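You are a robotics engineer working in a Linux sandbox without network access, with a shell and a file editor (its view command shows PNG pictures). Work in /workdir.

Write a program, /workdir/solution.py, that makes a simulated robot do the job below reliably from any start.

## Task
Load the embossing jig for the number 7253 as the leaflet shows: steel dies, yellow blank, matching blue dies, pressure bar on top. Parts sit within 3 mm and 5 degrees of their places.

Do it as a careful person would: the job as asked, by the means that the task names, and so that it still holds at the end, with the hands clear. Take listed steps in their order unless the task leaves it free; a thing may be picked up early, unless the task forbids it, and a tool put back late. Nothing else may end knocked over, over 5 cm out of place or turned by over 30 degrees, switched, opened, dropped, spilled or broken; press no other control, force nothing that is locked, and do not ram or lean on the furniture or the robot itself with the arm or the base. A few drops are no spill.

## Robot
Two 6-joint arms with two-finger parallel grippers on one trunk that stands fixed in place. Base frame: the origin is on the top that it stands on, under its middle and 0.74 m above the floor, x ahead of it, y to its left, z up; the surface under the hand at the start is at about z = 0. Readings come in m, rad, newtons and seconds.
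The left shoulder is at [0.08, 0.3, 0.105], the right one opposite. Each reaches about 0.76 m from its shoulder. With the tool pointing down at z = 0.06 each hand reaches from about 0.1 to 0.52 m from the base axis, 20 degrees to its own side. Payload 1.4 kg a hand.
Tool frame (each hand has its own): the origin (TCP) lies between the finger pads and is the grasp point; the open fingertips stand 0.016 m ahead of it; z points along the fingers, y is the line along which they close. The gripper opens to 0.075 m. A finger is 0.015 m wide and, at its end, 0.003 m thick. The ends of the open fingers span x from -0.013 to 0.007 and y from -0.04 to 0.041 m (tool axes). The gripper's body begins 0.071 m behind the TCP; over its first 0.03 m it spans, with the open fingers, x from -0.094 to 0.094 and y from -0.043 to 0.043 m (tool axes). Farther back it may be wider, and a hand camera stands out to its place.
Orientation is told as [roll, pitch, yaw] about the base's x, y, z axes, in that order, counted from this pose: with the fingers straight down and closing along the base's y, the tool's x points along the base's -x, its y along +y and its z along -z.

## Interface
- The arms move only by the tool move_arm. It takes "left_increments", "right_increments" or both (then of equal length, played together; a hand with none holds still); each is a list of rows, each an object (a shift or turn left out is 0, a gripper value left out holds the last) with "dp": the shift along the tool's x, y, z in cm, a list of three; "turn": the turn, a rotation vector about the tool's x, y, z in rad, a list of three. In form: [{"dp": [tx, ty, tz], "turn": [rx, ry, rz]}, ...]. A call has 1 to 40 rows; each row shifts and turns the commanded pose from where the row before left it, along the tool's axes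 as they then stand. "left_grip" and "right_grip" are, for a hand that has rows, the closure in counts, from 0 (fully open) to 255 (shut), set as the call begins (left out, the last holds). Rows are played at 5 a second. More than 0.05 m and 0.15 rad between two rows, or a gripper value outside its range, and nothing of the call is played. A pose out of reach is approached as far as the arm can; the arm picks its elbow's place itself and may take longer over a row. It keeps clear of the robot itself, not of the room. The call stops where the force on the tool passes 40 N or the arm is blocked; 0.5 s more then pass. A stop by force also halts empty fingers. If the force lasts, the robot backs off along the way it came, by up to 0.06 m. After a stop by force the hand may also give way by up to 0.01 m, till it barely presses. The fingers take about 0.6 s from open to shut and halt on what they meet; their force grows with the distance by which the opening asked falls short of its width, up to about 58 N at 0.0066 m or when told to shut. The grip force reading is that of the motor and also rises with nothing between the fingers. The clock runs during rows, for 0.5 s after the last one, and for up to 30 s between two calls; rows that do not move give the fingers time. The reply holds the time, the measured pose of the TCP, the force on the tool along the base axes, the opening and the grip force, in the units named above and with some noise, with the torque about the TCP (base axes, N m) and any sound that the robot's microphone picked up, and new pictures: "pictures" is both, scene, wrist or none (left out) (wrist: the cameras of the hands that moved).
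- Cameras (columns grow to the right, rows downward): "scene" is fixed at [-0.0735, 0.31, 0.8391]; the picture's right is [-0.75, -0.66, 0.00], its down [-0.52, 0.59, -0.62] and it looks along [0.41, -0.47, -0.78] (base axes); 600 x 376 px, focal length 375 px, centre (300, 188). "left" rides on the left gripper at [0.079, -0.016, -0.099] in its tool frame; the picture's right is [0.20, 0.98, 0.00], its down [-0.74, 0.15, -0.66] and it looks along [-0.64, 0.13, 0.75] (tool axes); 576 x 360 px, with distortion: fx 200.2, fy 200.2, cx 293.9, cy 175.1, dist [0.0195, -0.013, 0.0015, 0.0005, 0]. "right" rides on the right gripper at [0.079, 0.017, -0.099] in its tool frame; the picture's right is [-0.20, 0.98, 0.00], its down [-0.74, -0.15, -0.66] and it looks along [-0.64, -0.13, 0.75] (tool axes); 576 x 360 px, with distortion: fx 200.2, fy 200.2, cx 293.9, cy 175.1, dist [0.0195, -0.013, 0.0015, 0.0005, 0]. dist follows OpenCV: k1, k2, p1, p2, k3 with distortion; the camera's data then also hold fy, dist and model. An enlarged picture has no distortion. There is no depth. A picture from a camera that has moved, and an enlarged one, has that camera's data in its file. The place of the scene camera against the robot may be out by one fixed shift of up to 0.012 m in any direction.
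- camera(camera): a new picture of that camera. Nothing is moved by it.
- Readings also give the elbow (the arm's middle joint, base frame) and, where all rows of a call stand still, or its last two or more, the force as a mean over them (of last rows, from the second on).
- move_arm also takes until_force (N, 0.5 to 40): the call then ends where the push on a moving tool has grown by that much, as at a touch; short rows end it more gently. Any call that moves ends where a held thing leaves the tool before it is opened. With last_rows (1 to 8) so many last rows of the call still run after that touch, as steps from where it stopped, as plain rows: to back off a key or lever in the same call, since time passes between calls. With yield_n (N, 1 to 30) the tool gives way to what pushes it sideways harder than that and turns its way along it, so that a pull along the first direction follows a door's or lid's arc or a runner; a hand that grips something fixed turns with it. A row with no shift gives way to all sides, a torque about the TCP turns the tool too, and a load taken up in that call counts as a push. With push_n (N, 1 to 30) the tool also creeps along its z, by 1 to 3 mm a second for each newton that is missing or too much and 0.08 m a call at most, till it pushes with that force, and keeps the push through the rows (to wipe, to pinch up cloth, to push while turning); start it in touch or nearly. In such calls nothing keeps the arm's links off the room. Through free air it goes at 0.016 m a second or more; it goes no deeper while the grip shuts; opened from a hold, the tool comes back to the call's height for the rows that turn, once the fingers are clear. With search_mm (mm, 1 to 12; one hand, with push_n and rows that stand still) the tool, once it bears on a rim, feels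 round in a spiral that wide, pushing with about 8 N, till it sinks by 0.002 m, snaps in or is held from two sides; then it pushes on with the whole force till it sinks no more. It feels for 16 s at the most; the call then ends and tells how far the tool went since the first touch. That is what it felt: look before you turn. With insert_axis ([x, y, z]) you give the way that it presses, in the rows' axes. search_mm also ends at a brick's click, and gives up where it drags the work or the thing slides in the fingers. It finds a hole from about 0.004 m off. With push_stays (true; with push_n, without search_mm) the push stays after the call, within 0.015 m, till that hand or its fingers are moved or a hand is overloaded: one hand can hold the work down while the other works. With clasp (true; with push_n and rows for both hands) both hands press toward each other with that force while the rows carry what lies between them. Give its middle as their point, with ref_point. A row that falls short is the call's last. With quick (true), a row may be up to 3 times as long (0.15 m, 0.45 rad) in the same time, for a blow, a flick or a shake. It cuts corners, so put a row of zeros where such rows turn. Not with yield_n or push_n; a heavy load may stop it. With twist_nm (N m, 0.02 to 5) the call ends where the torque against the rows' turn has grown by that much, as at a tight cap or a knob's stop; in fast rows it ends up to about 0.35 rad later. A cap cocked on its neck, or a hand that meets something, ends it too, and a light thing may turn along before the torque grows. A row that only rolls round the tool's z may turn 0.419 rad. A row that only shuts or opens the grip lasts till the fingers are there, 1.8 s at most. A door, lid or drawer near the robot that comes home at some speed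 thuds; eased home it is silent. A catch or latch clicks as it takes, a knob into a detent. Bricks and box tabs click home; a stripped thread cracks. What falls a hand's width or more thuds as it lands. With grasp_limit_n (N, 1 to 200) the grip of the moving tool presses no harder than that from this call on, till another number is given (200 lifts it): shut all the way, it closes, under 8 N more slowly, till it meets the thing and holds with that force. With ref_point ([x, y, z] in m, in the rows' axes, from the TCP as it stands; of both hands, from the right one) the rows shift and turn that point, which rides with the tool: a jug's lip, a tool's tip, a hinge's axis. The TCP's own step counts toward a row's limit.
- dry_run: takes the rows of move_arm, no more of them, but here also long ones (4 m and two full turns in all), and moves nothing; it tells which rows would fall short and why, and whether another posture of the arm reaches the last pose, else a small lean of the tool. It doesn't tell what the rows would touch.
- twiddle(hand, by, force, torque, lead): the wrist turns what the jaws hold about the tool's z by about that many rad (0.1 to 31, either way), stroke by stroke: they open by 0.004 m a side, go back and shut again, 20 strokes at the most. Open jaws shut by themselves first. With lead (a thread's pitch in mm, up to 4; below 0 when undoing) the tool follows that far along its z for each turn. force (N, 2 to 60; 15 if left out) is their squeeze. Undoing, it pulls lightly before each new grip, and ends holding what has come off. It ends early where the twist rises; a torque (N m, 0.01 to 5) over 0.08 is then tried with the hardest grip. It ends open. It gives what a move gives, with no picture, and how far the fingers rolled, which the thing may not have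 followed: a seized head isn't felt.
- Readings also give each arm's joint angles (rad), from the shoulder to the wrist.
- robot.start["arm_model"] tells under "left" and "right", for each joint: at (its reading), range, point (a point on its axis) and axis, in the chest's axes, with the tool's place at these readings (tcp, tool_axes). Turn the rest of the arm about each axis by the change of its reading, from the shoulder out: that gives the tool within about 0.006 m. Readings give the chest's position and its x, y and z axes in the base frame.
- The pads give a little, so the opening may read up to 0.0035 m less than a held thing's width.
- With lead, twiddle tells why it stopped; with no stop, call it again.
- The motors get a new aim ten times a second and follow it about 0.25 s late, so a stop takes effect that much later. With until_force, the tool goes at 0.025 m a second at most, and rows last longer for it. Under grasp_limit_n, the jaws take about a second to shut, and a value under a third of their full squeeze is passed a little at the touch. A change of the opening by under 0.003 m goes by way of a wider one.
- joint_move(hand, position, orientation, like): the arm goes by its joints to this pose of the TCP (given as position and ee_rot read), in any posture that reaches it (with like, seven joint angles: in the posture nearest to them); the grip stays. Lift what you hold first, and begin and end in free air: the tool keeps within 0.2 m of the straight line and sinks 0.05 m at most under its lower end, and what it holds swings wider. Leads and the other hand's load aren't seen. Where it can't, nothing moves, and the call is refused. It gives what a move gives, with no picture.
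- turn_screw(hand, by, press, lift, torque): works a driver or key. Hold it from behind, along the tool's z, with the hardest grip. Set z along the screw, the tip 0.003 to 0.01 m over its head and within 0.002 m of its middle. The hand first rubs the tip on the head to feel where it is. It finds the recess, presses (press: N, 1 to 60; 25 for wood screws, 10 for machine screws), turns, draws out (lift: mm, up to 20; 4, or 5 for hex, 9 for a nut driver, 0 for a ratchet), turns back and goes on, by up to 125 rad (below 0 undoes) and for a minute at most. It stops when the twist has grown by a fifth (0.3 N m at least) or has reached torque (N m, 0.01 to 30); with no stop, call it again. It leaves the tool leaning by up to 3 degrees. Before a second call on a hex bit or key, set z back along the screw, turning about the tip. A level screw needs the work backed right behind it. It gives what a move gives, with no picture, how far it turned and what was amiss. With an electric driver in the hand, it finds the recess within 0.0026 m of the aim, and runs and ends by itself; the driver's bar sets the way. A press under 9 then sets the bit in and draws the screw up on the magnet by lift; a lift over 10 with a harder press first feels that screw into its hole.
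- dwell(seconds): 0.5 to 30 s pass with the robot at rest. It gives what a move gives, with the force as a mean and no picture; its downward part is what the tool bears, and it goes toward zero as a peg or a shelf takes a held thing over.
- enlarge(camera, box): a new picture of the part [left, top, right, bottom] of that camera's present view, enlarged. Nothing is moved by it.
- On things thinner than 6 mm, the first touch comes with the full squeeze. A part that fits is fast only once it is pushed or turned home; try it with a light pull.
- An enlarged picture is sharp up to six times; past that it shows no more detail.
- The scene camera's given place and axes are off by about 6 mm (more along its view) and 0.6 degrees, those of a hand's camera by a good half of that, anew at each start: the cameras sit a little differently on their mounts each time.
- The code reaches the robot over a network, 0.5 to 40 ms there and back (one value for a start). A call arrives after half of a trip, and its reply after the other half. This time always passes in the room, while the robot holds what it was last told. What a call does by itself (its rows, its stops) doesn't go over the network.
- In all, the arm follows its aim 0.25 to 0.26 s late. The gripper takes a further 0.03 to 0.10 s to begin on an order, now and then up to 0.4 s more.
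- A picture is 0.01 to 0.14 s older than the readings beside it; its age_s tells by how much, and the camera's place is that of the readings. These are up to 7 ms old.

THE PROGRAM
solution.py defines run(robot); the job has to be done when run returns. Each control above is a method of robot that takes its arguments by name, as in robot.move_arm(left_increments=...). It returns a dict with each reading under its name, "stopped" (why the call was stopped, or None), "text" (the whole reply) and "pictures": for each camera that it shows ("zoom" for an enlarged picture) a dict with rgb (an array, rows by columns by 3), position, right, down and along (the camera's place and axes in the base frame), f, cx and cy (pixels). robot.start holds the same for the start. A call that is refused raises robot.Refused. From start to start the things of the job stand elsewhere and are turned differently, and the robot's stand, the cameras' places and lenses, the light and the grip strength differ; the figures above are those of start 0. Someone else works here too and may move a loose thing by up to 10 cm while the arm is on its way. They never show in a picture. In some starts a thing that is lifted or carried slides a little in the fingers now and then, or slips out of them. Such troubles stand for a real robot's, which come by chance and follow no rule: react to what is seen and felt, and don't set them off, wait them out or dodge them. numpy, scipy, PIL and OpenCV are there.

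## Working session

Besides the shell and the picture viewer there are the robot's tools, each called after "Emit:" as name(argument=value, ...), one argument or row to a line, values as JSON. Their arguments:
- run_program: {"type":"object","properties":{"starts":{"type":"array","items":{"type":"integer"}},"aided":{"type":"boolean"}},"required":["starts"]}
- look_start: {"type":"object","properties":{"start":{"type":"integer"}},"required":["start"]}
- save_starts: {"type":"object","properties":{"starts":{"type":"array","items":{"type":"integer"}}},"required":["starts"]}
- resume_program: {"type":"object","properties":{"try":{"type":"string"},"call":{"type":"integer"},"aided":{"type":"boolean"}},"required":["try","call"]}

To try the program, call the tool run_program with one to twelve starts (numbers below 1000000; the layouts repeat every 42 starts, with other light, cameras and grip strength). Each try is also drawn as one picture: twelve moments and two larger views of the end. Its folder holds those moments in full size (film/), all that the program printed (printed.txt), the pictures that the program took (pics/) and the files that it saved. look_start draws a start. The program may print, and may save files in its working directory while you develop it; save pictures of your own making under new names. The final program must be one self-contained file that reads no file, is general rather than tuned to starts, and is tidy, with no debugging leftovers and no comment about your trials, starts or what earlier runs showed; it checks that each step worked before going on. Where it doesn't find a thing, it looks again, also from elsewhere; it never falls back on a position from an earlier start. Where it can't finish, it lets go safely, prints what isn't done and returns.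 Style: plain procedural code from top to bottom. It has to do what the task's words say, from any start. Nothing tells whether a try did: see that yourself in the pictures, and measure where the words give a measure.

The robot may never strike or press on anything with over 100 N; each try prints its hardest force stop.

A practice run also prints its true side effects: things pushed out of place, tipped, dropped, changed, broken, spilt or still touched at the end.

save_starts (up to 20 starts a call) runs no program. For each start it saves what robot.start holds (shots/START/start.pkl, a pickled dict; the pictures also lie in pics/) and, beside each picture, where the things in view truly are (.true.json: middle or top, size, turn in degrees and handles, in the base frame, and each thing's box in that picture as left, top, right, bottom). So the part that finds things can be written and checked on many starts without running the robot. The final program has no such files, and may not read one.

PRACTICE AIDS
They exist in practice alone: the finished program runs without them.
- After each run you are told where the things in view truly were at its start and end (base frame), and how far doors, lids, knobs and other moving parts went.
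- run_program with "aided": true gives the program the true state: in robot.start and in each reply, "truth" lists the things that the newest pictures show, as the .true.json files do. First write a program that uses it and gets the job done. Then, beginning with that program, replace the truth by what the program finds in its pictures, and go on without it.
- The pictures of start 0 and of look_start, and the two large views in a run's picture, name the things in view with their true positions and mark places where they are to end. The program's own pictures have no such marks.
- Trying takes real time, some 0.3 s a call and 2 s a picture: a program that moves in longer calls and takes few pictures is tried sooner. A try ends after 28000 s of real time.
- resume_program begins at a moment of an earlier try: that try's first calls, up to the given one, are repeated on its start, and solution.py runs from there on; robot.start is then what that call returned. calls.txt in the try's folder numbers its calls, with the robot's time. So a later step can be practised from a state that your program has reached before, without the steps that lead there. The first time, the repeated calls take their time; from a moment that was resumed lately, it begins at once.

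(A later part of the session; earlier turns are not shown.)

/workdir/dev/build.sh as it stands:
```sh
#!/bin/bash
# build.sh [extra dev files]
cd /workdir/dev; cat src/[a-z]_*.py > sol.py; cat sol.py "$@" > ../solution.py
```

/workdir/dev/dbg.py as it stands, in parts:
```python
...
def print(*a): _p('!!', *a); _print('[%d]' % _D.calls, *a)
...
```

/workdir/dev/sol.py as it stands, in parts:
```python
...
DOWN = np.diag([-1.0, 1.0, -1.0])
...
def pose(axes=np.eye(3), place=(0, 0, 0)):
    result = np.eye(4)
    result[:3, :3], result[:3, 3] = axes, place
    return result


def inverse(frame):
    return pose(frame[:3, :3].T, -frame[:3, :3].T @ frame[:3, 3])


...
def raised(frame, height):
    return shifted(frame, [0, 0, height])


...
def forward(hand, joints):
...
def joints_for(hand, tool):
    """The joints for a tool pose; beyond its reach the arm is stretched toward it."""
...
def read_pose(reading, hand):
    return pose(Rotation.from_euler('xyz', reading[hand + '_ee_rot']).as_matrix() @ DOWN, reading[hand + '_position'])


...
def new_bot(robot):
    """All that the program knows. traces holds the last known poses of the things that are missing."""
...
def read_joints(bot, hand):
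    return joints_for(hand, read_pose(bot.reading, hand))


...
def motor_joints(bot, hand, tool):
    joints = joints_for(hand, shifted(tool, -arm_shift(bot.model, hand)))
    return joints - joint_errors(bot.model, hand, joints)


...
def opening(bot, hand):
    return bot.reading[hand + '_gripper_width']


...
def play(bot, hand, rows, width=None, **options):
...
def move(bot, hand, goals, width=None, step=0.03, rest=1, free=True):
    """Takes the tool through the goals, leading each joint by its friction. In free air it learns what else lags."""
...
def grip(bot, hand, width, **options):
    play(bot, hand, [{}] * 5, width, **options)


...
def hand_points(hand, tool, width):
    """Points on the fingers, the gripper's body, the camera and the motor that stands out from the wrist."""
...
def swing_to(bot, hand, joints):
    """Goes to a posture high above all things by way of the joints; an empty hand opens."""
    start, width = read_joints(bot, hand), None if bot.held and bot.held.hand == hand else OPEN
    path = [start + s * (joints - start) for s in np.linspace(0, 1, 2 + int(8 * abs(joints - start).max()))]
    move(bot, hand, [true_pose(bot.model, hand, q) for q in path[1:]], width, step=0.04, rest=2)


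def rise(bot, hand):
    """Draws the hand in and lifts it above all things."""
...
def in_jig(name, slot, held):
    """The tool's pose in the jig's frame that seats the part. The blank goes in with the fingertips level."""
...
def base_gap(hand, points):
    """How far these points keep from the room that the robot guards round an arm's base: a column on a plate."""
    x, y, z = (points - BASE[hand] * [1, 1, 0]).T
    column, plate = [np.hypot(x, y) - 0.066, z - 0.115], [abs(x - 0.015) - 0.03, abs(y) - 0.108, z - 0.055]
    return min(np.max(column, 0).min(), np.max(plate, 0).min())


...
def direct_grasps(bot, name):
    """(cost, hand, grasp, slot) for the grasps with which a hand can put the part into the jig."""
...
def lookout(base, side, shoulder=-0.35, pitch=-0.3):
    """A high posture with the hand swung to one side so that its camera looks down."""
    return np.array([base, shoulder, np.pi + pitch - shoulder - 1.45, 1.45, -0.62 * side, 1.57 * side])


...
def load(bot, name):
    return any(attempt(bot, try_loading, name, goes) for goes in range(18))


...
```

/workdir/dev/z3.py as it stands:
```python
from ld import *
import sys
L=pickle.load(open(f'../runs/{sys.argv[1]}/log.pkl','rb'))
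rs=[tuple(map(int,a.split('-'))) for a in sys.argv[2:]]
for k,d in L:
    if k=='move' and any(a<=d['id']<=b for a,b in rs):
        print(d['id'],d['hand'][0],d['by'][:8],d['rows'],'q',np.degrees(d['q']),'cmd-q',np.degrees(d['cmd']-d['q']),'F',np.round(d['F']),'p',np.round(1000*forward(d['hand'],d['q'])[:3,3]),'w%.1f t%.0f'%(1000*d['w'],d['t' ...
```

```bash
cd /workdir/dev; cat > z30.py <<'E'
from ld import *
d,n=pickle.load(open('../runs/030_start19/state_steel7.pkl','rb')); bot=SimpleNamespace(**d)
q=np.radians([2.0,-7.3,134.4,63.4,2,-1.4]); T=forward('right',q); print('limit gap',1000*base_gap('right',hand_points('right',T,0.03)))
for name in ('steel 7','steel 2'):
  for cost,hand,g,slot in sorted(direct_grasps(bot,name),key=lambda w:w[0]+w[2].cost)[:12]:
    tool=bot.things['jig']@in_jig(name,slot,inverse(g.tool)); M=forward(hand,motor_joints(bot,hand,tool))
    print(name,hand,'%.1f %.1f'%(cost,g.cost),100*g.tool[:3,2],'span',g.span,'gap %.0f %.0f'%(1000*base_gap(hand,hand_points(hand,tool,0.04)),1000*base_gap(hand,hand_points(hand,M,0.04))),np.degrees(joints_for(hand,tool)))
E
python3 z30.py
```

```text
limit gap 17.44043108020343
steel 7 right 1.8 0.0 [   0.    0. -100.] span 0.032 gap 11 3 [  3.2 -17.3 138.1  59.3  -0.7  -2.8]
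steel 7 right 1.9 0.2 [  0.   17.4 -98.5] span 0.032 gap 24 16 [  2.7  -6.2 132.1  64.1  -0.2  -2.4]
steel 7 right 2.0 1.0 [  0.   34.2 -94. ] span 0.032 gap 33 29 [  2.4   4.4 126.3  69.3   0.1  -2.2]
steel 7 right 1.8 7.0 [   0.    0. -100.] span 0.032 gap 14 6 [  3.2 -17.6 137.5  60.1  -0.7  -2.8]
steel 7 right 1.9 7.2 [  0.   17.4 -98.5] span 0.032 gap 26 18 [  2.7  -6.5 131.6  64.9  -0.2  -2.5]
steel 7 right 2.1 8.0 [  0.   34.2 -94. ] span 0.032 gap 36 31 [  2.4   4.1 125.8  70.1   0.1  -2.2]
steel 2 right 1.5 0.0 [   0.    0. -100.] span 0.032 gap 11 3 [ 18.3 -15.  136.6  58.6  -0.6 -17.9]
steel 2 right 1.6 0.2 [  0.   17.4 -98.5] span 0.032 gap 24 16 [ 15.8  -4.4 130.6  63.6   2.  -15.4]
steel 2 right 1.7 1.0 [  0.   34.2 -94. ] span 0.032 gap 33 30 [ 14.1   5.8 124.8  69.    4.1 -13.2]
steel 2 right 1.6 7.0 [   0.    0. -100.] span 0.032 gap 14 6 [ 18.3 -15.2 136.   59.4  -0.6 -17.9]
steel 2 right 1.6 7.2 [  0.   17.4 -98.5] span 0.032 gap 27 19 [ 15.9  -4.7 130.2  64.3   2.  -15.4]
steel 2 right 1.8 8.0 [  0.   34.2 -94. ] span 0.032 gap 36 33 [ 14.1   5.5 124.4  69.7   4.1 -13.2]
```

```bash
cd /workdir/dev; cat > exp2.py <<'E'

def run(robot):
    np.set_printoptions(precision=2, suppress=True, linewidth=170)
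    bot = new_bot(robot); hand = 'right'; arm = bot.arms[hand]
    def rep(tag):
        print(tag, 't%.1f' % bot.reading['time_s'], 'cmd-q', np.degrees(joints_for(hand, arm.command) - read_joints(bot, hand)), 'p', 1000 * read_pose(bot.reading, hand)[:3, 3], 'trim', np.degrees(arm.trim))
    def sync(target=None):
        r = bot.reading; T = read_pose(r, hand) if target is None else target
        try:
            bot.reading = robot.joint_move(hand=hand, position=T[:3, 3].tolist(), orientation=Rotation.from_matrix(T[:3, :3] @ DOWN).as_euler('xyz').tolist(), like=list(r[hand + '_joint angles']))
            arm.command = T; arm.trim = np.zeros(6)
            print(bot.reading['text'][:200].replace('\n', ' | '))
        except robot.Refused as e: print('REFUSED', e)
    print(list(bot.reading))
    rise(bot, hand); rep('risen')
    G = pose(DOWN, [0.22, -0.3, 0.12]); move(bot, hand, [G]); rep('at G'); move(bot, hand, [G]); rep('at G')
    sync(); rep('synced'); play(bot, hand, [{}] * 3); rep('still')
    move(bot, hand, [raised(G, 0.02)]); rep('up')
    for x in (0.2, 0.18, 0.17, 0.16):
        move(bot, hand, [pose(DOWN, [x, -0.3, 0.06])], step=0.004, free=False); rep('x%.2f' % x); print(bot.reading['text'][:300].replace('\n', ' | '))
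    sync(); rep('synced at limit')
    move(bot, hand, [G], free=False); rep('at G')
    sync(); rep('synced')
    move(bot, hand, [raised(G, 0.02)], free=False); rep('up')
    move(bot, hand, [G], free=False); rep('at G')
    grip(bot, hand, 0.03); print(opening(bot, hand))
    sync(raised(read_pose(bot.reading, hand), 0.03)); rep('synced up'); print(opening(bot, hand))
    swing_to(bot, hand, lookout(0, -1)); rep('lookout'); sync(); rep('synced'); swing_to(bot, hand, lookout(0.3, -1)); rep('lookout')
E
./build.sh exp2.py
```

```text
(no output)
```

Emit:
run_program(
  starts=[0],
  aided=true,
)

```text
start 0: the program ran to its end; ended at 35 s after 20 calls; force stops 0; side effects: none; picture: runs/031_start0/film.png
truly, at the start (base frame, m): embossing jig middle [0.249, -0.104, 0.036], turned -140.0 degrees; plate blank middle [0.518, 0.061, 0.019], turned -85.0 degrees; pressure bar middle [0.486, -0.231, 0.007], turned 119.0 degrees; steel die middle [0.383, 0.083, 0.008], turned -63.0 degrees; steel die middle [0.26, 0.234, 0.008], turned -21.0 degrees; steel die middle [0.173, 0.172, 0.008], turned 118.0 degrees; steel die middle [0.291, 0.092, 0.008], turned -133.0 degrees; nylon die middle [0.187, -0.326, 0.007], turned 47.0 degrees; nylon die middle [0.515, -0.419, 0.007], turned 105.0 degrees; nylon die middle [0.298, -0.462, 0.007], turned 147.0 degrees; nylon die middle [0.194, -0.415, 0.007], turned 76.0 degrees; reflective tape roll middle [0.61, 0.33, 0.013], turned -180.0 degrees; wooden batten middle [0.518, 0.061, 0.009], turned -85.0 degrees; reflective tape roll middle [0.62, 0.45, 0.013], turned -180.0 degrees; printing screen middle [0.405, 0.59, 0.01], turned -87.0 degrees; reflective tape roll middle [0.71, 0.28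, 0.013], turned 180.0 degrees
truly, at the end (base frame, m): embossing jig middle [0.249, -0.104, 0.036], turned -140.0 degrees; plate blank middle [0.518, 0.061, 0.019], turned -85.0 degrees; pressure bar middle [0.486, -0.231, 0.007], turned 119.0 degrees; steel die middle [0.383, 0.083, 0.008], turned -63.0 degrees; steel die middle [0.26, 0.234, 0.008], turned -21.0 degrees; steel die middle [0.173, 0.172, 0.008], turned 118.0 degrees; steel die middle [0.291, 0.092, 0.008], turned -133.0 degrees; nylon die middle [0.187, -0.326, 0.007], turned 47.0 degrees; nylon die middle [0.515, -0.419, 0.007], turned 105.0 degrees; nylon die middle [0.298, -0.462, 0.007], turned 147.0 degrees; nylon die middle [0.194, -0.415, 0.007], turned 76.0 degrees; reflective tape roll middle [0.61, 0.33, 0.013], turned -180.0 degrees; wooden batten middle [0.518, 0.061, 0.009], turned -85.0 degrees; reflective tape roll middle [0.62, 0.45, 0.013], turned -180.0 degrees; printing screen middle [0.405, 0.59, 0.01], turned -87.0 degrees; reflective tape roll middle [0.71, 0.28, 0.013], turned 180.0 degrees
.2] | left_ft_torque: [0.01, 0.01, 0.02] | left_gripper_width: 0.075 | left_grip_force: 0.0 | left_joint angles: [0.01, 0.435, 0.0, 1.283, 1.429, 1.564, 0.01] | left_elbow: [0.1906, 0.298
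x0.16 t19.3 cmd-q [ 0.26 -8.06  7.45  0.97 -0.17 -0.56] p [ 193.5 -298.8   75.5] trim [-0.06  0.09 -0.31  0.22  0.08  0.06]
time_s: 19.3 | left_position: [0.3968, 0.2949, 0.1277] | left_ee_rot: [-0.007, 0.007, 0.002] | left_contact_force: [-0.3, -0.1, -0.4] | left_ft_torque: [0.01, 0.02, -0.01] | left_gripper_width: 0.075 | left_grip_force: 0.0 | left_joint angles: [0.01, 0.435, 0.0, 1.283, 1.429, 1.564, 0.01] | left_elbow: [0.1906, 0.2
time_s: 20.1 | left_position: [0.3968, 0.2949, 0.1277] | left_ee_rot: [-0.007, 0.007, 0.002] | left_contact_force: [0.0, 0.3, -0.4] | left_ft_torque: [-0.01, -0.02, 0.03] | left_gripper_width: 0.075 | left_grip_f
synced at limit t20.1 cmd-q [ 0.13 -0.05  0.01  0.04 -0.   -0.01] p [ 193.7 -299.1   75.4] trim [0. 0. 0. 0. 0. 0.]
at G t21.2 cmd-q [ 0.36  0.37 -0.77  0.6  -0.25 -0.43] p [ 221.2 -299.2  121. ] trim [0. 0. 0. 0. 0. 0.]
time_s: 21.9 | left_position: [0.3968, 0.2949, 0.1277] | left_ee_rot: [-0.007, 0.007, 0.002] | left_contact_force: [0.6, -0.4, -0.5] | left_ft_torque: [0.02, 0.02, 0.03] | left_gripper_width: 0.075 | left_grip_fo
synced t21.9 cmd-q [ 0.   -0.   -0.    0.12  0.   -0.  ] p [ 221.7 -299.2  120.9] trim [0. 0. 0. 0. 0. 0.]
up t22.8 cmd-q [ 0.27  0.49 -0.79  0.38 -0.25 -0.34] p [ 220.2 -298.9  141.4] trim [0. 0. 0. 0. 0. 0.]
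at G t23.7 cmd-q [ 0.15 -0.25  0.72 -0.67 -0.25 -0.27] p [ 219.7 -298.5  124. ] trim [0. 0. 0. 0. 0. 0.]
0.0303
time_s: 26.4 | left_position: [0.3968, 0.2949, 0.1277] | left_ee_rot: [-0.007, 0.007, 0.002] | left_contact_force: [-0.1, -0.1, -0.1] | left_ft_torque: [-0.02, 0.01, -0.01] | left_gripper_width: 0.075 | left_grip
synced up t26.4 cmd-q [ 0.12  0.26 -0.51  0.25 -0.11 -0.12] p [ 218.5 -298.3  152.6] trim [0. 0. 0. 0. 0. 0.]
0.0303
lookout t32.3 cmd-q [ 0.41 -0.15 -0.83 -0.58  0.16 -1.24] p [ 271.9 -169.4  278.5] trim [ 0.34  0.19 -0.26 -0.28  0.01 -0.76]
time_s: 33.0 | left_position: [0.3968, 0.2949, 0.1277] | left_ee_rot: [-0.007, 0.007, 0.002] | left_contact_force: [0.9, -0.5, 0.2] | left_ft_torque: [0.02, 0.03, 0.01] | left_gripper_width: 0.075 | left_grip_for
synced t33.0 cmd-q [ 0.    0.03 -0.09  0.06  0.    0.  ] p [ 271.9 -169.4  278.2] trim [0. 0. 0. 0. 0. 0.]
lookout t34.5 cmd-q [-0.17  0.21 -0.76  0.37  0.28  0.53] p [ 227.1 -109.   278.2] trim [-0.17 -0.15 -0.22  0.38  0.1   0.48]
```

```bash
cd /workdir/dev; cut -c1-250 ../runs/031_start0/printed.txt | grep -v "^time_s" | head -24; python3 z3.py 030_start21 570-578; sed -n 132,145p ../runs/030_start21/dbg.txt | cut -c1-200; python3 -c "
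import pickle; d=pickle.load(open('dry.pkl','rb')); print(type(d),len(d)); print(d[0] if isinstance(d,list) else list(d)[:3])"; ls -t *.py | head -12
```

```text
['stopped', 'text', 'time_s', 'left_position', 'left_ee_rot', 'left_contact_force', 'left_ft_torque', 'left_gripper_width', 'left_grip_force', 'left_joint angles', 'left_elbow', 'right_position', 'right_ee_rot', 'right_contact_force', 'right_ft_torqu
risen t3.0 cmd-q [ 0.49 -0.55 -0.7   0.6  -0.32 -0.39] p [ 146.1 -477.6  235.5] trim [ 0.34 -0.09 -0.17  0.3  -0.32 -0.28]
at G t5.3 cmd-q [ 0.42  0.17  0.09 -0.16  0.39 -0.42] p [ 218.8 -300.2  121.8] trim [ 0.34 -0.2  -0.3   0.1   0.07 -0.27]
at G t6.2 cmd-q [ 0.4  -0.57 -0.6  -0.32  0.22 -0.4 ] p [ 220.3 -298.5  123.3] trim [ 0.33 -0.21 -0.2  -0.07  0.08 -0.26]
synced t6.9 cmd-q [ 0.04 -0.08 -0.   -0.03  0.11  0.07] p [ 220.2 -298.9  123.1] trim [0. 0. 0. 0. 0. 0.]
still t8.0 cmd-q [ 0.02 -0.06 -0.02 -0.03  0.11  0.1 ] p [ 220.1 -298.8  123.1] trim [0. 0. 0. 0. 0. 0.]
up t8.9 cmd-q [-0.    0.43 -0.89  0.48  0.26  0.13] p [ 220.2 -298.6  141.1] trim [-0.06  0.09 -0.31  0.22  0.08  0.06]
x0.20 t13.8 cmd-q [-0.05 -0.47  1.32 -1.19  0.22  0.21] p [ 201.6 -298.4   67.4] trim [-0.06  0.09 -0.31  0.22  0.08  0.06]
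x0.18 t14.9 cmd-q [ 0.11 -4.44  4.4   0.36  0.11  0.04] p [ 199.1 -298.4   70. ] trim [-0.06  0.09 -0.31  0.22  0.08  0.06]
x0.17 t16.8 cmd-q [ 0.32 -6.42  6.09  0.61 -0.07 -0.27] p [ 196.9 -298.8   72.8] trim [-0.06  0.09 -0.31  0.22  0.08  0.06]
x0.16 t19.3 cmd-q [ 0.26 -8.06  7.45  0.97 -0.17 -0.56] p [ 193.5 -298.8   75.5] trim [-0.06  0.09 -0.31  0.22  0.08  0.06]
synced at limit t20.1 cmd-q [ 0.13 -0.05  0.01  0.04 -0.   -0.01] p [ 193.7 -299.1   75.4] trim [0. 0. 0. 0. 0. 0.]
at G t21.2 cmd-q [ 0.36  0.37 -0.77  0.6  -0.25 -0.43] p [ 221.2 -299.2  121. ] trim [0. 0. 0. 0. 0. 0.]
synced t21.9 cmd-q [ 0.   -0.   -0.    0.12  0.   -0.  ] p [ 221.7 -299.2  120.9] trim [0. 0. 0. 0. 0. 0.]
up t22.8 cmd-q [ 0.27  0.49 -0.79  0.38 -0.25 -0.34] p [ 220.2 -298.9  141.4] trim [0. 0. 0. 0. 0. 0.]
at G t23.7 cmd-q [ 0.15 -0.25  0.72 -0.67 -0.25 -0.27] p [ 219.7 -298.5  124. ] trim [0. 0. 0. 0. 0. 0.]
0.0303
synced up t26.4 cmd-q [ 0.12  0.26 -0.51  0.25 -0.11 -0.12] p [ 218.5 -298.3  152.6] trim [0. 0. 0. 0. 0. 0.]
0.0303
lookout t32.3 cmd-q [ 0.41 -0.15 -0.83 -0.58  0.16 -1.24] p [ 271.9 -169.4  278.5] trim [ 0.34  0.19 -0.26 -0.28  0.01 -0.76]
synced t33.0 cmd-q [ 0.    0.03 -0.09  0.06  0.    0.  ] p [ 271.9 -169.4  278.2] trim [0. 0. 0. 0. 0. 0.]
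lookout t34.5 cmd-q [-0.17  0.21 -0.76  0.37  0.28  0.53] p [ 227.1 -109.   278.2] trim [-0.17 -0.15 -0.22  0.38  0.1   0.48]
571 l lower 2 q [-76.2  12.6 113.2  61.5  -7.4  37.6] cmd-q [ 0.7  1.2 -0.5  0.  -0.7 -0.2] F [-0. -1.  1.] p [72. 49. 39.] w52.2 t728
572 l lower 2 q [-76.1  12.6 114.4  60.2  -7.4  37.6] cmd-q [ 0.7  1.5 -1.   0.3 -0.8 -0.2] F [-1. -1.  0.] p [72. 50. 34.] w52.2 t729
573 l lower 2 q [-76.   12.7 114.4  60.2  -7.5  37.6] cmd-q [ 0.7  2.  -0.6 -0.5 -0.7 -0.1] F [ 0. -0.  1.] p [72. 50. 34.] w52.2 t730
574 l lower 2 q [-76.   12.6 114.4  60.2  -7.5  37.6] cmd-q [ 0.7  2.8  0.1 -2.1 -0.7 -0.1] F [-1.  0.  0.] p [72. 50. 34.] w52.2 t730
576 l lower 2 q [-76.   13.  114.4  59.8  -7.4  37.6] cmd-q [ 0.8  2.9  0.2 -2.1 -0.7 -0.2] F [-0.  0.  1.] p [73. 49. 32.] w52.2 t731
577 l lower 2 q [-76.   13.2 114.6  59.4  -7.4  37.6] cmd-q [ 0.9  3.3  0.8 -3.1 -0.8 -0.2] F [-1.  0.  1.] p [73. 49. 30.] w52.2 t732
[560  689] === LOAD blue 7 call 560
[561  690] dry left hand would fall short: row 20 (row 20: the arm would meet the robot's body; short by 0.006 m and 0.0 rad; no clear posture reaches the last pose from here; it does with the tool tu
[562  691] dry left hand would fall short: row 20 (row 20: the arm would meet the robot's body; short by 0.012 m and 0.0 rad; no clear posture reaches the last pose from here; it does with the tool tu
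[563  691] GRASP blue 7 left cost 0.2 span 32 z-axis [ -0.  -17.4 -98.5] at [78.9 50.2  0. ] r[0. 0.] y-123.0
[565  694]  sight [76.7 48.   2.4] r[0. 0.] y-123.3 TRUE[75 49 z0 y-124 t0] tool [-4.6 -2.2 54.2] q0.97
[570  697]  sight [77.3 47.9  2. ] r[0. 0.] y-123.1 TRUE[75 49 z0 y-124 t0] tool [ 0.2 -1.1 37.4] q0.91
[573  698] MOVE None ["left hand out of reach, approached as far as the arm can: row 1 (row 1: the arm would meet the robot's body; short by 0.004 m and 0.0 rad)"]
[574  698] MOVE None ["left hand out of reach, approached as far as the arm can: row 1 (row 1: the arm would meet the robot's body; short by 0.007 m and 0.0 rad)"]
[575  699]  sight [78.  47.8  1.8] r[0. 0.] y-123.0 TRUE[75 49 z0 y-124 t0] tool [-0.4 -1.9 28.6] q0.90
[577  700] MOVE None ["left hand out of reach, approached as far as the arm can: row 1 (row 1: the arm would meet the robot's body; short by 0.005 m and 0.0 rad)"]
[578  701]  sight [78.2 48.1  1.8] r[0. 0.] y-123.0 TRUE[75 49 z0 y-124 t0] tool [ 0.8 -0.8 24.9] q0.88
[581  703]  sight [78.3 48.1  2.2] r[0. 0.] y-123.0 TRUE[75 49 z0 y-124 t0] tool [-1.5 -1.7 22.8] q0.87
[584  707]  held [-5.4  0.1 22.1] n [ 17.   0. -99.] True w30.5
[587  712]  both z [70.  68.5] rel [ 0.4 -2.1 36.3] r[ 1.7 -0.2] y0.1 q 0.90 0.81 Fz 0 in [-5.5  0.2 22.2] TRUE[392 245 z73 y-152 t2]
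<class 'list'> 900
('left', array([[-0.19672916,  0.96611157,  0.16711095,  0.18646507],
       [ 0.97605683,  0.17684924,  0.12663887,  0.28194145],
       [ 0.09279383,  0.18802334, -0.9777712 ,  0.05      ],
       [ 0.        ,  0.        ,  0.        ,  1.        ]]), 6, "left hand would fall short: row 6 (row 6: the arm would meet the robot's body; short by 0.029 m and 0.0 rad; no clear posture reaches the last pose from here; it does with the tool turned by [-0.052, 0.262, 0.017] rad about the base axes)")
sol.py
exp2.py
z30.py
z29.py
z28.py
z27.py
z26.py
z8.py
z9.py
z25.py
z24.py
z23.py
```

```bash
cd /workdir/dev; sed -n 92,106p ../runs/030_start19/dbg.txt | cut -c1-260; sed -n 203,214p ../runs/030_start19/dbg.txt | cut -c1-260; python3 z3.py 030_start19 510-626; sed -n '/LOAD steel 3/,/LOAD blank/p' ../runs/030_start26/dbg.txt | cut -c1-200 | head -40
```

```text
[519  601] dry right hand would fall short: row 1 (row 1: joint 4 at its end (1 is at the shoulder); short by 0.01 m and 0.0 rad; another posture of the arm reaches the last pose)
[520  601] dry right hand would fall short: row 1 (row 1: joint 4 at its end (1 is at the shoulder); short by 0.01 m and 0.0 rad; another posture of the arm reaches the last pose)
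[521  601] dry right hand would fall short: row 1, 2, 3, 4 (row 1: joint 4 at its end (1 is at the shoulder); short by 0.01 m and 0.0 rad; another posture of the arm reaches the last pose)
[522  601] dry right hand would fall short: row 1 (row 1: joint 4 at its end (1 is at the shoulder); short by 0.01 m and 0.0 rad; another posture of the arm reaches the last pose)
[522  601] !! There is no free place for the steel 7.
[523  602]  held [-3.9  0.5 21. ] n [ 18.   0. -98.] True w31.3
[524  604] dry right hand would fall short: row 1, 2, 3, 4 (row 1: joint 4 at its end (1 is at the shoulder); short by 0.01 m and 0.0 rad; another posture of the arm reaches the last pose)
[525  604] dry right hand would fall short: row 1, 2, 3, 4 (row 1: joint 4 at its end (1 is at the shoulder); short by 0.01 m and 0.0 rad; another posture of the arm reaches the last pose)
[526  604] dry right hand would fall short: row 1 (row 1: joint 4 at its end (1 is at the shoulder); short by 0.01 m and 0.0 rad; another posture of the arm reaches the last pose)
[527  604] dry right hand would fall short: row 1 (row 1: joint 4 at its end (1 is at the shoulder); short by 0.01 m and 0.0 rad; another posture of the arm reaches the last pose)
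[528  605] dry right hand would fall short: row 1, 2, 3, 4 (row 1: joint 4 at its end (1 is at the shoulder); short by 0.01 m and 0.0 rad; another posture of the arm reaches the last pose)
[529  605] dry right hand would fall short: row 1 (row 1: joint 4 at its end (1 is at the shoulder); short by 0.01 m and 0.0 rad; another posture of the arm reaches the last pose)
[529  605] !! There is no free place for the steel 7.
[530  606]  held [-4.2  0.4 21.3] n [ 19.  -0. -98.] True w31.3
[531  607] dry right hand would fall short: row 1, 2, 3, 4 (row 1: joint 4 at its end (1 is at the shoulder); short by 0.01 m and 0.0 rad; another posture of the arm reaches the last pose)
[616  647] dry right hand would fall short: row 1 (row 1: joint 4 at its end (1 is at the shoulder); short by 0.01 m and 0.0 rad; another posture of the arm reaches the last pose)
[617  648] dry right hand would fall short: row 1 (row 1: joint 4 at its end (1 is at the shoulder); short by 0.01 m and 0.0 rad; another posture of the arm reaches the last pose)
[618  648] dry right hand would fall short: row 1, 2, 3, 4 (row 1: joint 4 at its end (1 is at the shoulder); short by 0.01 m and 0.0 rad; another posture of the arm reaches the last pose)
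[619  648] dry right hand would fall short: row 1 (row 1: joint 4 at its end (1 is at the shoulder); short by 0.01 m and 0.0 rad; another posture of the arm reaches the last pose)
[619  648] !! There is no free place for the steel 7.
[625  653] MOVE None ['right hand out of reach, approached as far as the arm can: row 1 (row 1: joint 4 at its end (1 is at the shoulder); short by 0.014 m and 0.0 rad)']
[625  653] !! The right arm has not got to its goal.
[626  653] MOVE None ['right hand out of reach, approached as far as the arm can: row 1 (row 1: joint 4 at its end (1 is at the shoulder); short by 0.008 m and 0.0 rad)']
[626  653] !! The right arm has not got to its goal.
[626  653] !! Not done: steel 7, steel 2, steel 5, steel 3, blank, blue 7, blue 2, blue 5, blue 3, bar.
[626  653] end
510 r lower 3 q [  2.4  -8.9 126.4  73.7   1.9  -1.5] cmd-q [ 0.3  0.5  4.8 -5.  -0.1 -0.3] F [ 0.  1. -1.] p [ 194. -288.   79.] w31.3 t532
511 r pass_top 12 q [  2.6  -8.4 128.2  71.5   2.   -1.2] cmd-q [ 0.   0.9  4.7 -5.3 -0.1 -0.3] F [ 0. -1. -1.] p [ 193. -287.   70.] w31.3 t535
514 r lift 5 q [  2.6  -9.1 123.8  76.6   2.   -1.1] cmd-q [ 0.3 -0.5  3.9 -4.  -0.1 -0.5] F [-0. -1. -4.] p [ 195. -287.   91.] w31.3 t537
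515 r lift 5 q [  2.6  -9.1 116.1  84.    2.   -1.1] cmd-q [ 0.3 -1.3  4.8 -4.  -0.1 -0.4] F [-0. -0. -3.] p [ 201. -287.  124.] w31.3 t539
620 r sink 5 q [  2.5  -8.9 114.8  84.4   2.   -1.1] cmd-q [ 0.4 -0.3  5.7 -4.7 -0.1 -0.4] F [ 0. -1. -2.] p [ 205. -287.  128.] w31.3 t561
621 r sink 7 q [  2.6  -8.5 115.   84.2   2.1  -0.9] cmd-q [ 0.4 -0.8  5.8 -4.8 -0.2 -0.6] F [ 1. -0. -2.] p [ 205. -287.  126.] w31.3 t563
622 r sink 7 q [  2.7  -8.7 115.2  83.9   2.   -1. ] cmd-q [ 0.2 -1.3  5.9 -4.8 -0.3 -0.7] F [ 1.  0. -1.] p [ 205. -286.  126.] w31.3 t565
623 r let_go 2 q [  2.8  -8.6 112.8  85.7   2.   -1.1] cmd-q [ 0.3 -1.1  5.3 -4.3 -0.2 -0.6] F [-1. -1. -3.] p [ 208. -286.  135.] w31.3 t566
624 r let_go 5 q [  2.6  -8.6 112.5  86.5   2.1  -1. ] cmd-q [ 0.5 -1.1  5.6 -5.2 -0.3 -0.7] F [-1. -1. -1.] p [ 206. -287.  137.] w47.2 t567
625 r lift 8 q [  2.7  -8.6 111.5  87.1   2.1  -1.1] cmd-q [ 0.3  0.3 -5.5  5.1 -0.3 -0.6] F [-1.  0. -1.] p [ 207. -286.  141.] w47.2 t568
626 r lift 11 q [  2.7  -8.6 111.5  87.1   2.1  -1.1] cmd-q [  0.    2.5 -18.4  16.   -0.1  -0.1] F [-0. -0. -0.] p [ 207. -286.  141.] w47.2 t569
[261  400] === LOAD steel 3 call 261
[264  407] GRASP steel 3 left cost 2.0 span 68 z-axis [   0.    0. -100.] at [225.8 193.4   0. ] r[-0.  0.] y-47.4
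[266  413] !! The steel 3 does not lie where it was seen.
[272  422]  NEAR left steel 3 [182.  267.9   5.5] r[42.6 38.3] y37.0 tilt 90 TRUE[183 271 z0 y-48 t0] q0.73
[273  423] GRASP steel 3 left cost 3.0 span 14 z-axis [-93.5  34.2  -9.8] at [182.  267.9   5.5] r[42.6 38.3] y37.0
[275  426] !! The steel 3 does not lie where it was seen.
[279  430]  NEAR left steel 3 [179.  270.8  -1.2] r[1.3 1.8] y-47.9 tilt 2 TRUE[183 271 z0 y-48 t0] q0.96
[280  431] GRASP steel 3 left cost 3.4 span 32 z-axis [ -0.  -57.4 -81.9] at [179.  270.8  -1.2] r[1.3 1.8] y-47.9
[282  434]  sight [179.5 270.3  -0.2] r[-0. -0.] y-47.9 TRUE[183 271 z0 y-48 t0] tool [ 1.3  3.5 58.6] q1.00
[288  437]  sight [179.4 269.5  -0.3] r[-0. -0.] y-48.0 TRUE[183 271 z0 y-48 t0] tool [-0.5  4.7 37.5] q1.00
[293  440]  sight [179.8 269.9  -1.2] r[-0. -0.] y-48.0 TRUE[183 271 z0 y-48 t0] tool [-0.1  3.9 31.2] q0.99
[297  444]  sight [177.3 269.   -2.9] r[-0. -0.] y-47.9 TRUE[183 271 z0 y-48 t0] tool [-0.5  4.  31.3] q0.97
[301  446]  sight [177.1 268.9  -2.9] r[-0. -0.] y-47.9 TRUE[183 271 z0 y-48 t0] tool [-1.9  3.  30.8] q0.99
[301  446] !! The fingers have not got down beside the steel 3.
[303  449] GRASP steel 3 left cost 5.0 span 32 z-axis [-19.5 -34.2 -91.9] at [177.1 268.9  -2.9] r[-0. -0.] y-47.9
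[305  451]  sight [179.6 270.3  -0.6] r[-0. -0.] y-47.9 TRUE[183 271 z0 y-48 t0] tool [ 1.8 -5.  55.2] q0.95
[310  454]  sight [179.6 269.9  -0.4] r[-0. -0.] y-48.0 TRUE[183 271 z0 y-48 t0] tool [ 1.2  1.  38.8] q0.96
[315  457]  sight [179.5 269.3  -0.4] r[-0. -0.] y-48.1 TRUE[183 271 z0 y-48 t0] tool [ 1.7  1.7 22. ] q0.95
[318  461]  held [-7.   1.1 22.5] n [ 36.   0. -93.] True w31.7
[321  467]  held [-6.9  1.1 22.3] n [ 37.   0. -93.] True w31.7
[330  476]  aside
[333  481] GRASP steel 3 right cost 0.0 span 32 z-axis [   0.    0. -100.] at [199.2 120.4   0. ] r[-0. -0.] y-120.2
[336  487]  sight [202.2 123.7   0.9] r[-0. -0.] y-119.9 TRUE[199 120 z0 y-120 t0] tool [ 7.9 -2.  60.9] q0.99
[342  489]  sight [201.6 123.1   0.6] r[-0. -0.] y-119.9 TRUE[199 120 z0 y-120 t0] tool [-0.7 -2.  38.3] q0.95
[347  492]  sight [201.1 122.9   0.7] r[-0. -0.] y-119.7 TRUE[199 120 z0 y-120 t0] tool [ 0.5 -1.5 19.2] q0.94
[350  495]  held [-1.4 -0.3 19.1] n [  -1.   -0. -100.] True w31.4
[353  500]  both z [64.  63.3] rel [-1.2  3.6 47.7] r[0.7 0.3] y0.1 q 0.93 0.96 Fz -1 in [-1.6 -0.3 19.4] TRUE[351 -200 z69 y-46 t1]
[359  504]  both z [53.4 53.3] rel [-0.3 -0.4 37.4] r[0.1 0.1] y-0.0 q 0.92 0.96 Fz -2 in [-1.5 -0.3 19.2] TRUE[349 -204 z58 y-47 t0]
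[366  509]  both z [37.4 37.4] rel [ 0.5  0.1 21.4] r[ 0. -0.] y-0.0 q 0.91 0.94 Fz -2 in [-1.4 -0.3 19.2] TRUE[350 -204 z42 y-47 t0]
[372  515]  both z [16.9 17.4] rel [ 0.2 -0.9  1.1] r[-0.5 -0.1] y-0.0 q 0.91 0.91 Fz -0 in [-0.4 -0.2 18.2] TRUE[349 -204 z21 y-47 t0]
[377  519] SEATED steel 3 [ 0.  -0.7  1. ] r[0.1 0.6] y0.1 q0.96 jig [ 299.3 -149.3    4.7] r[-0.2  0.4] y-46.2 TRUE[298 -149 z0 y-47 t0]
[377  519] === LOAD blank call 377
```

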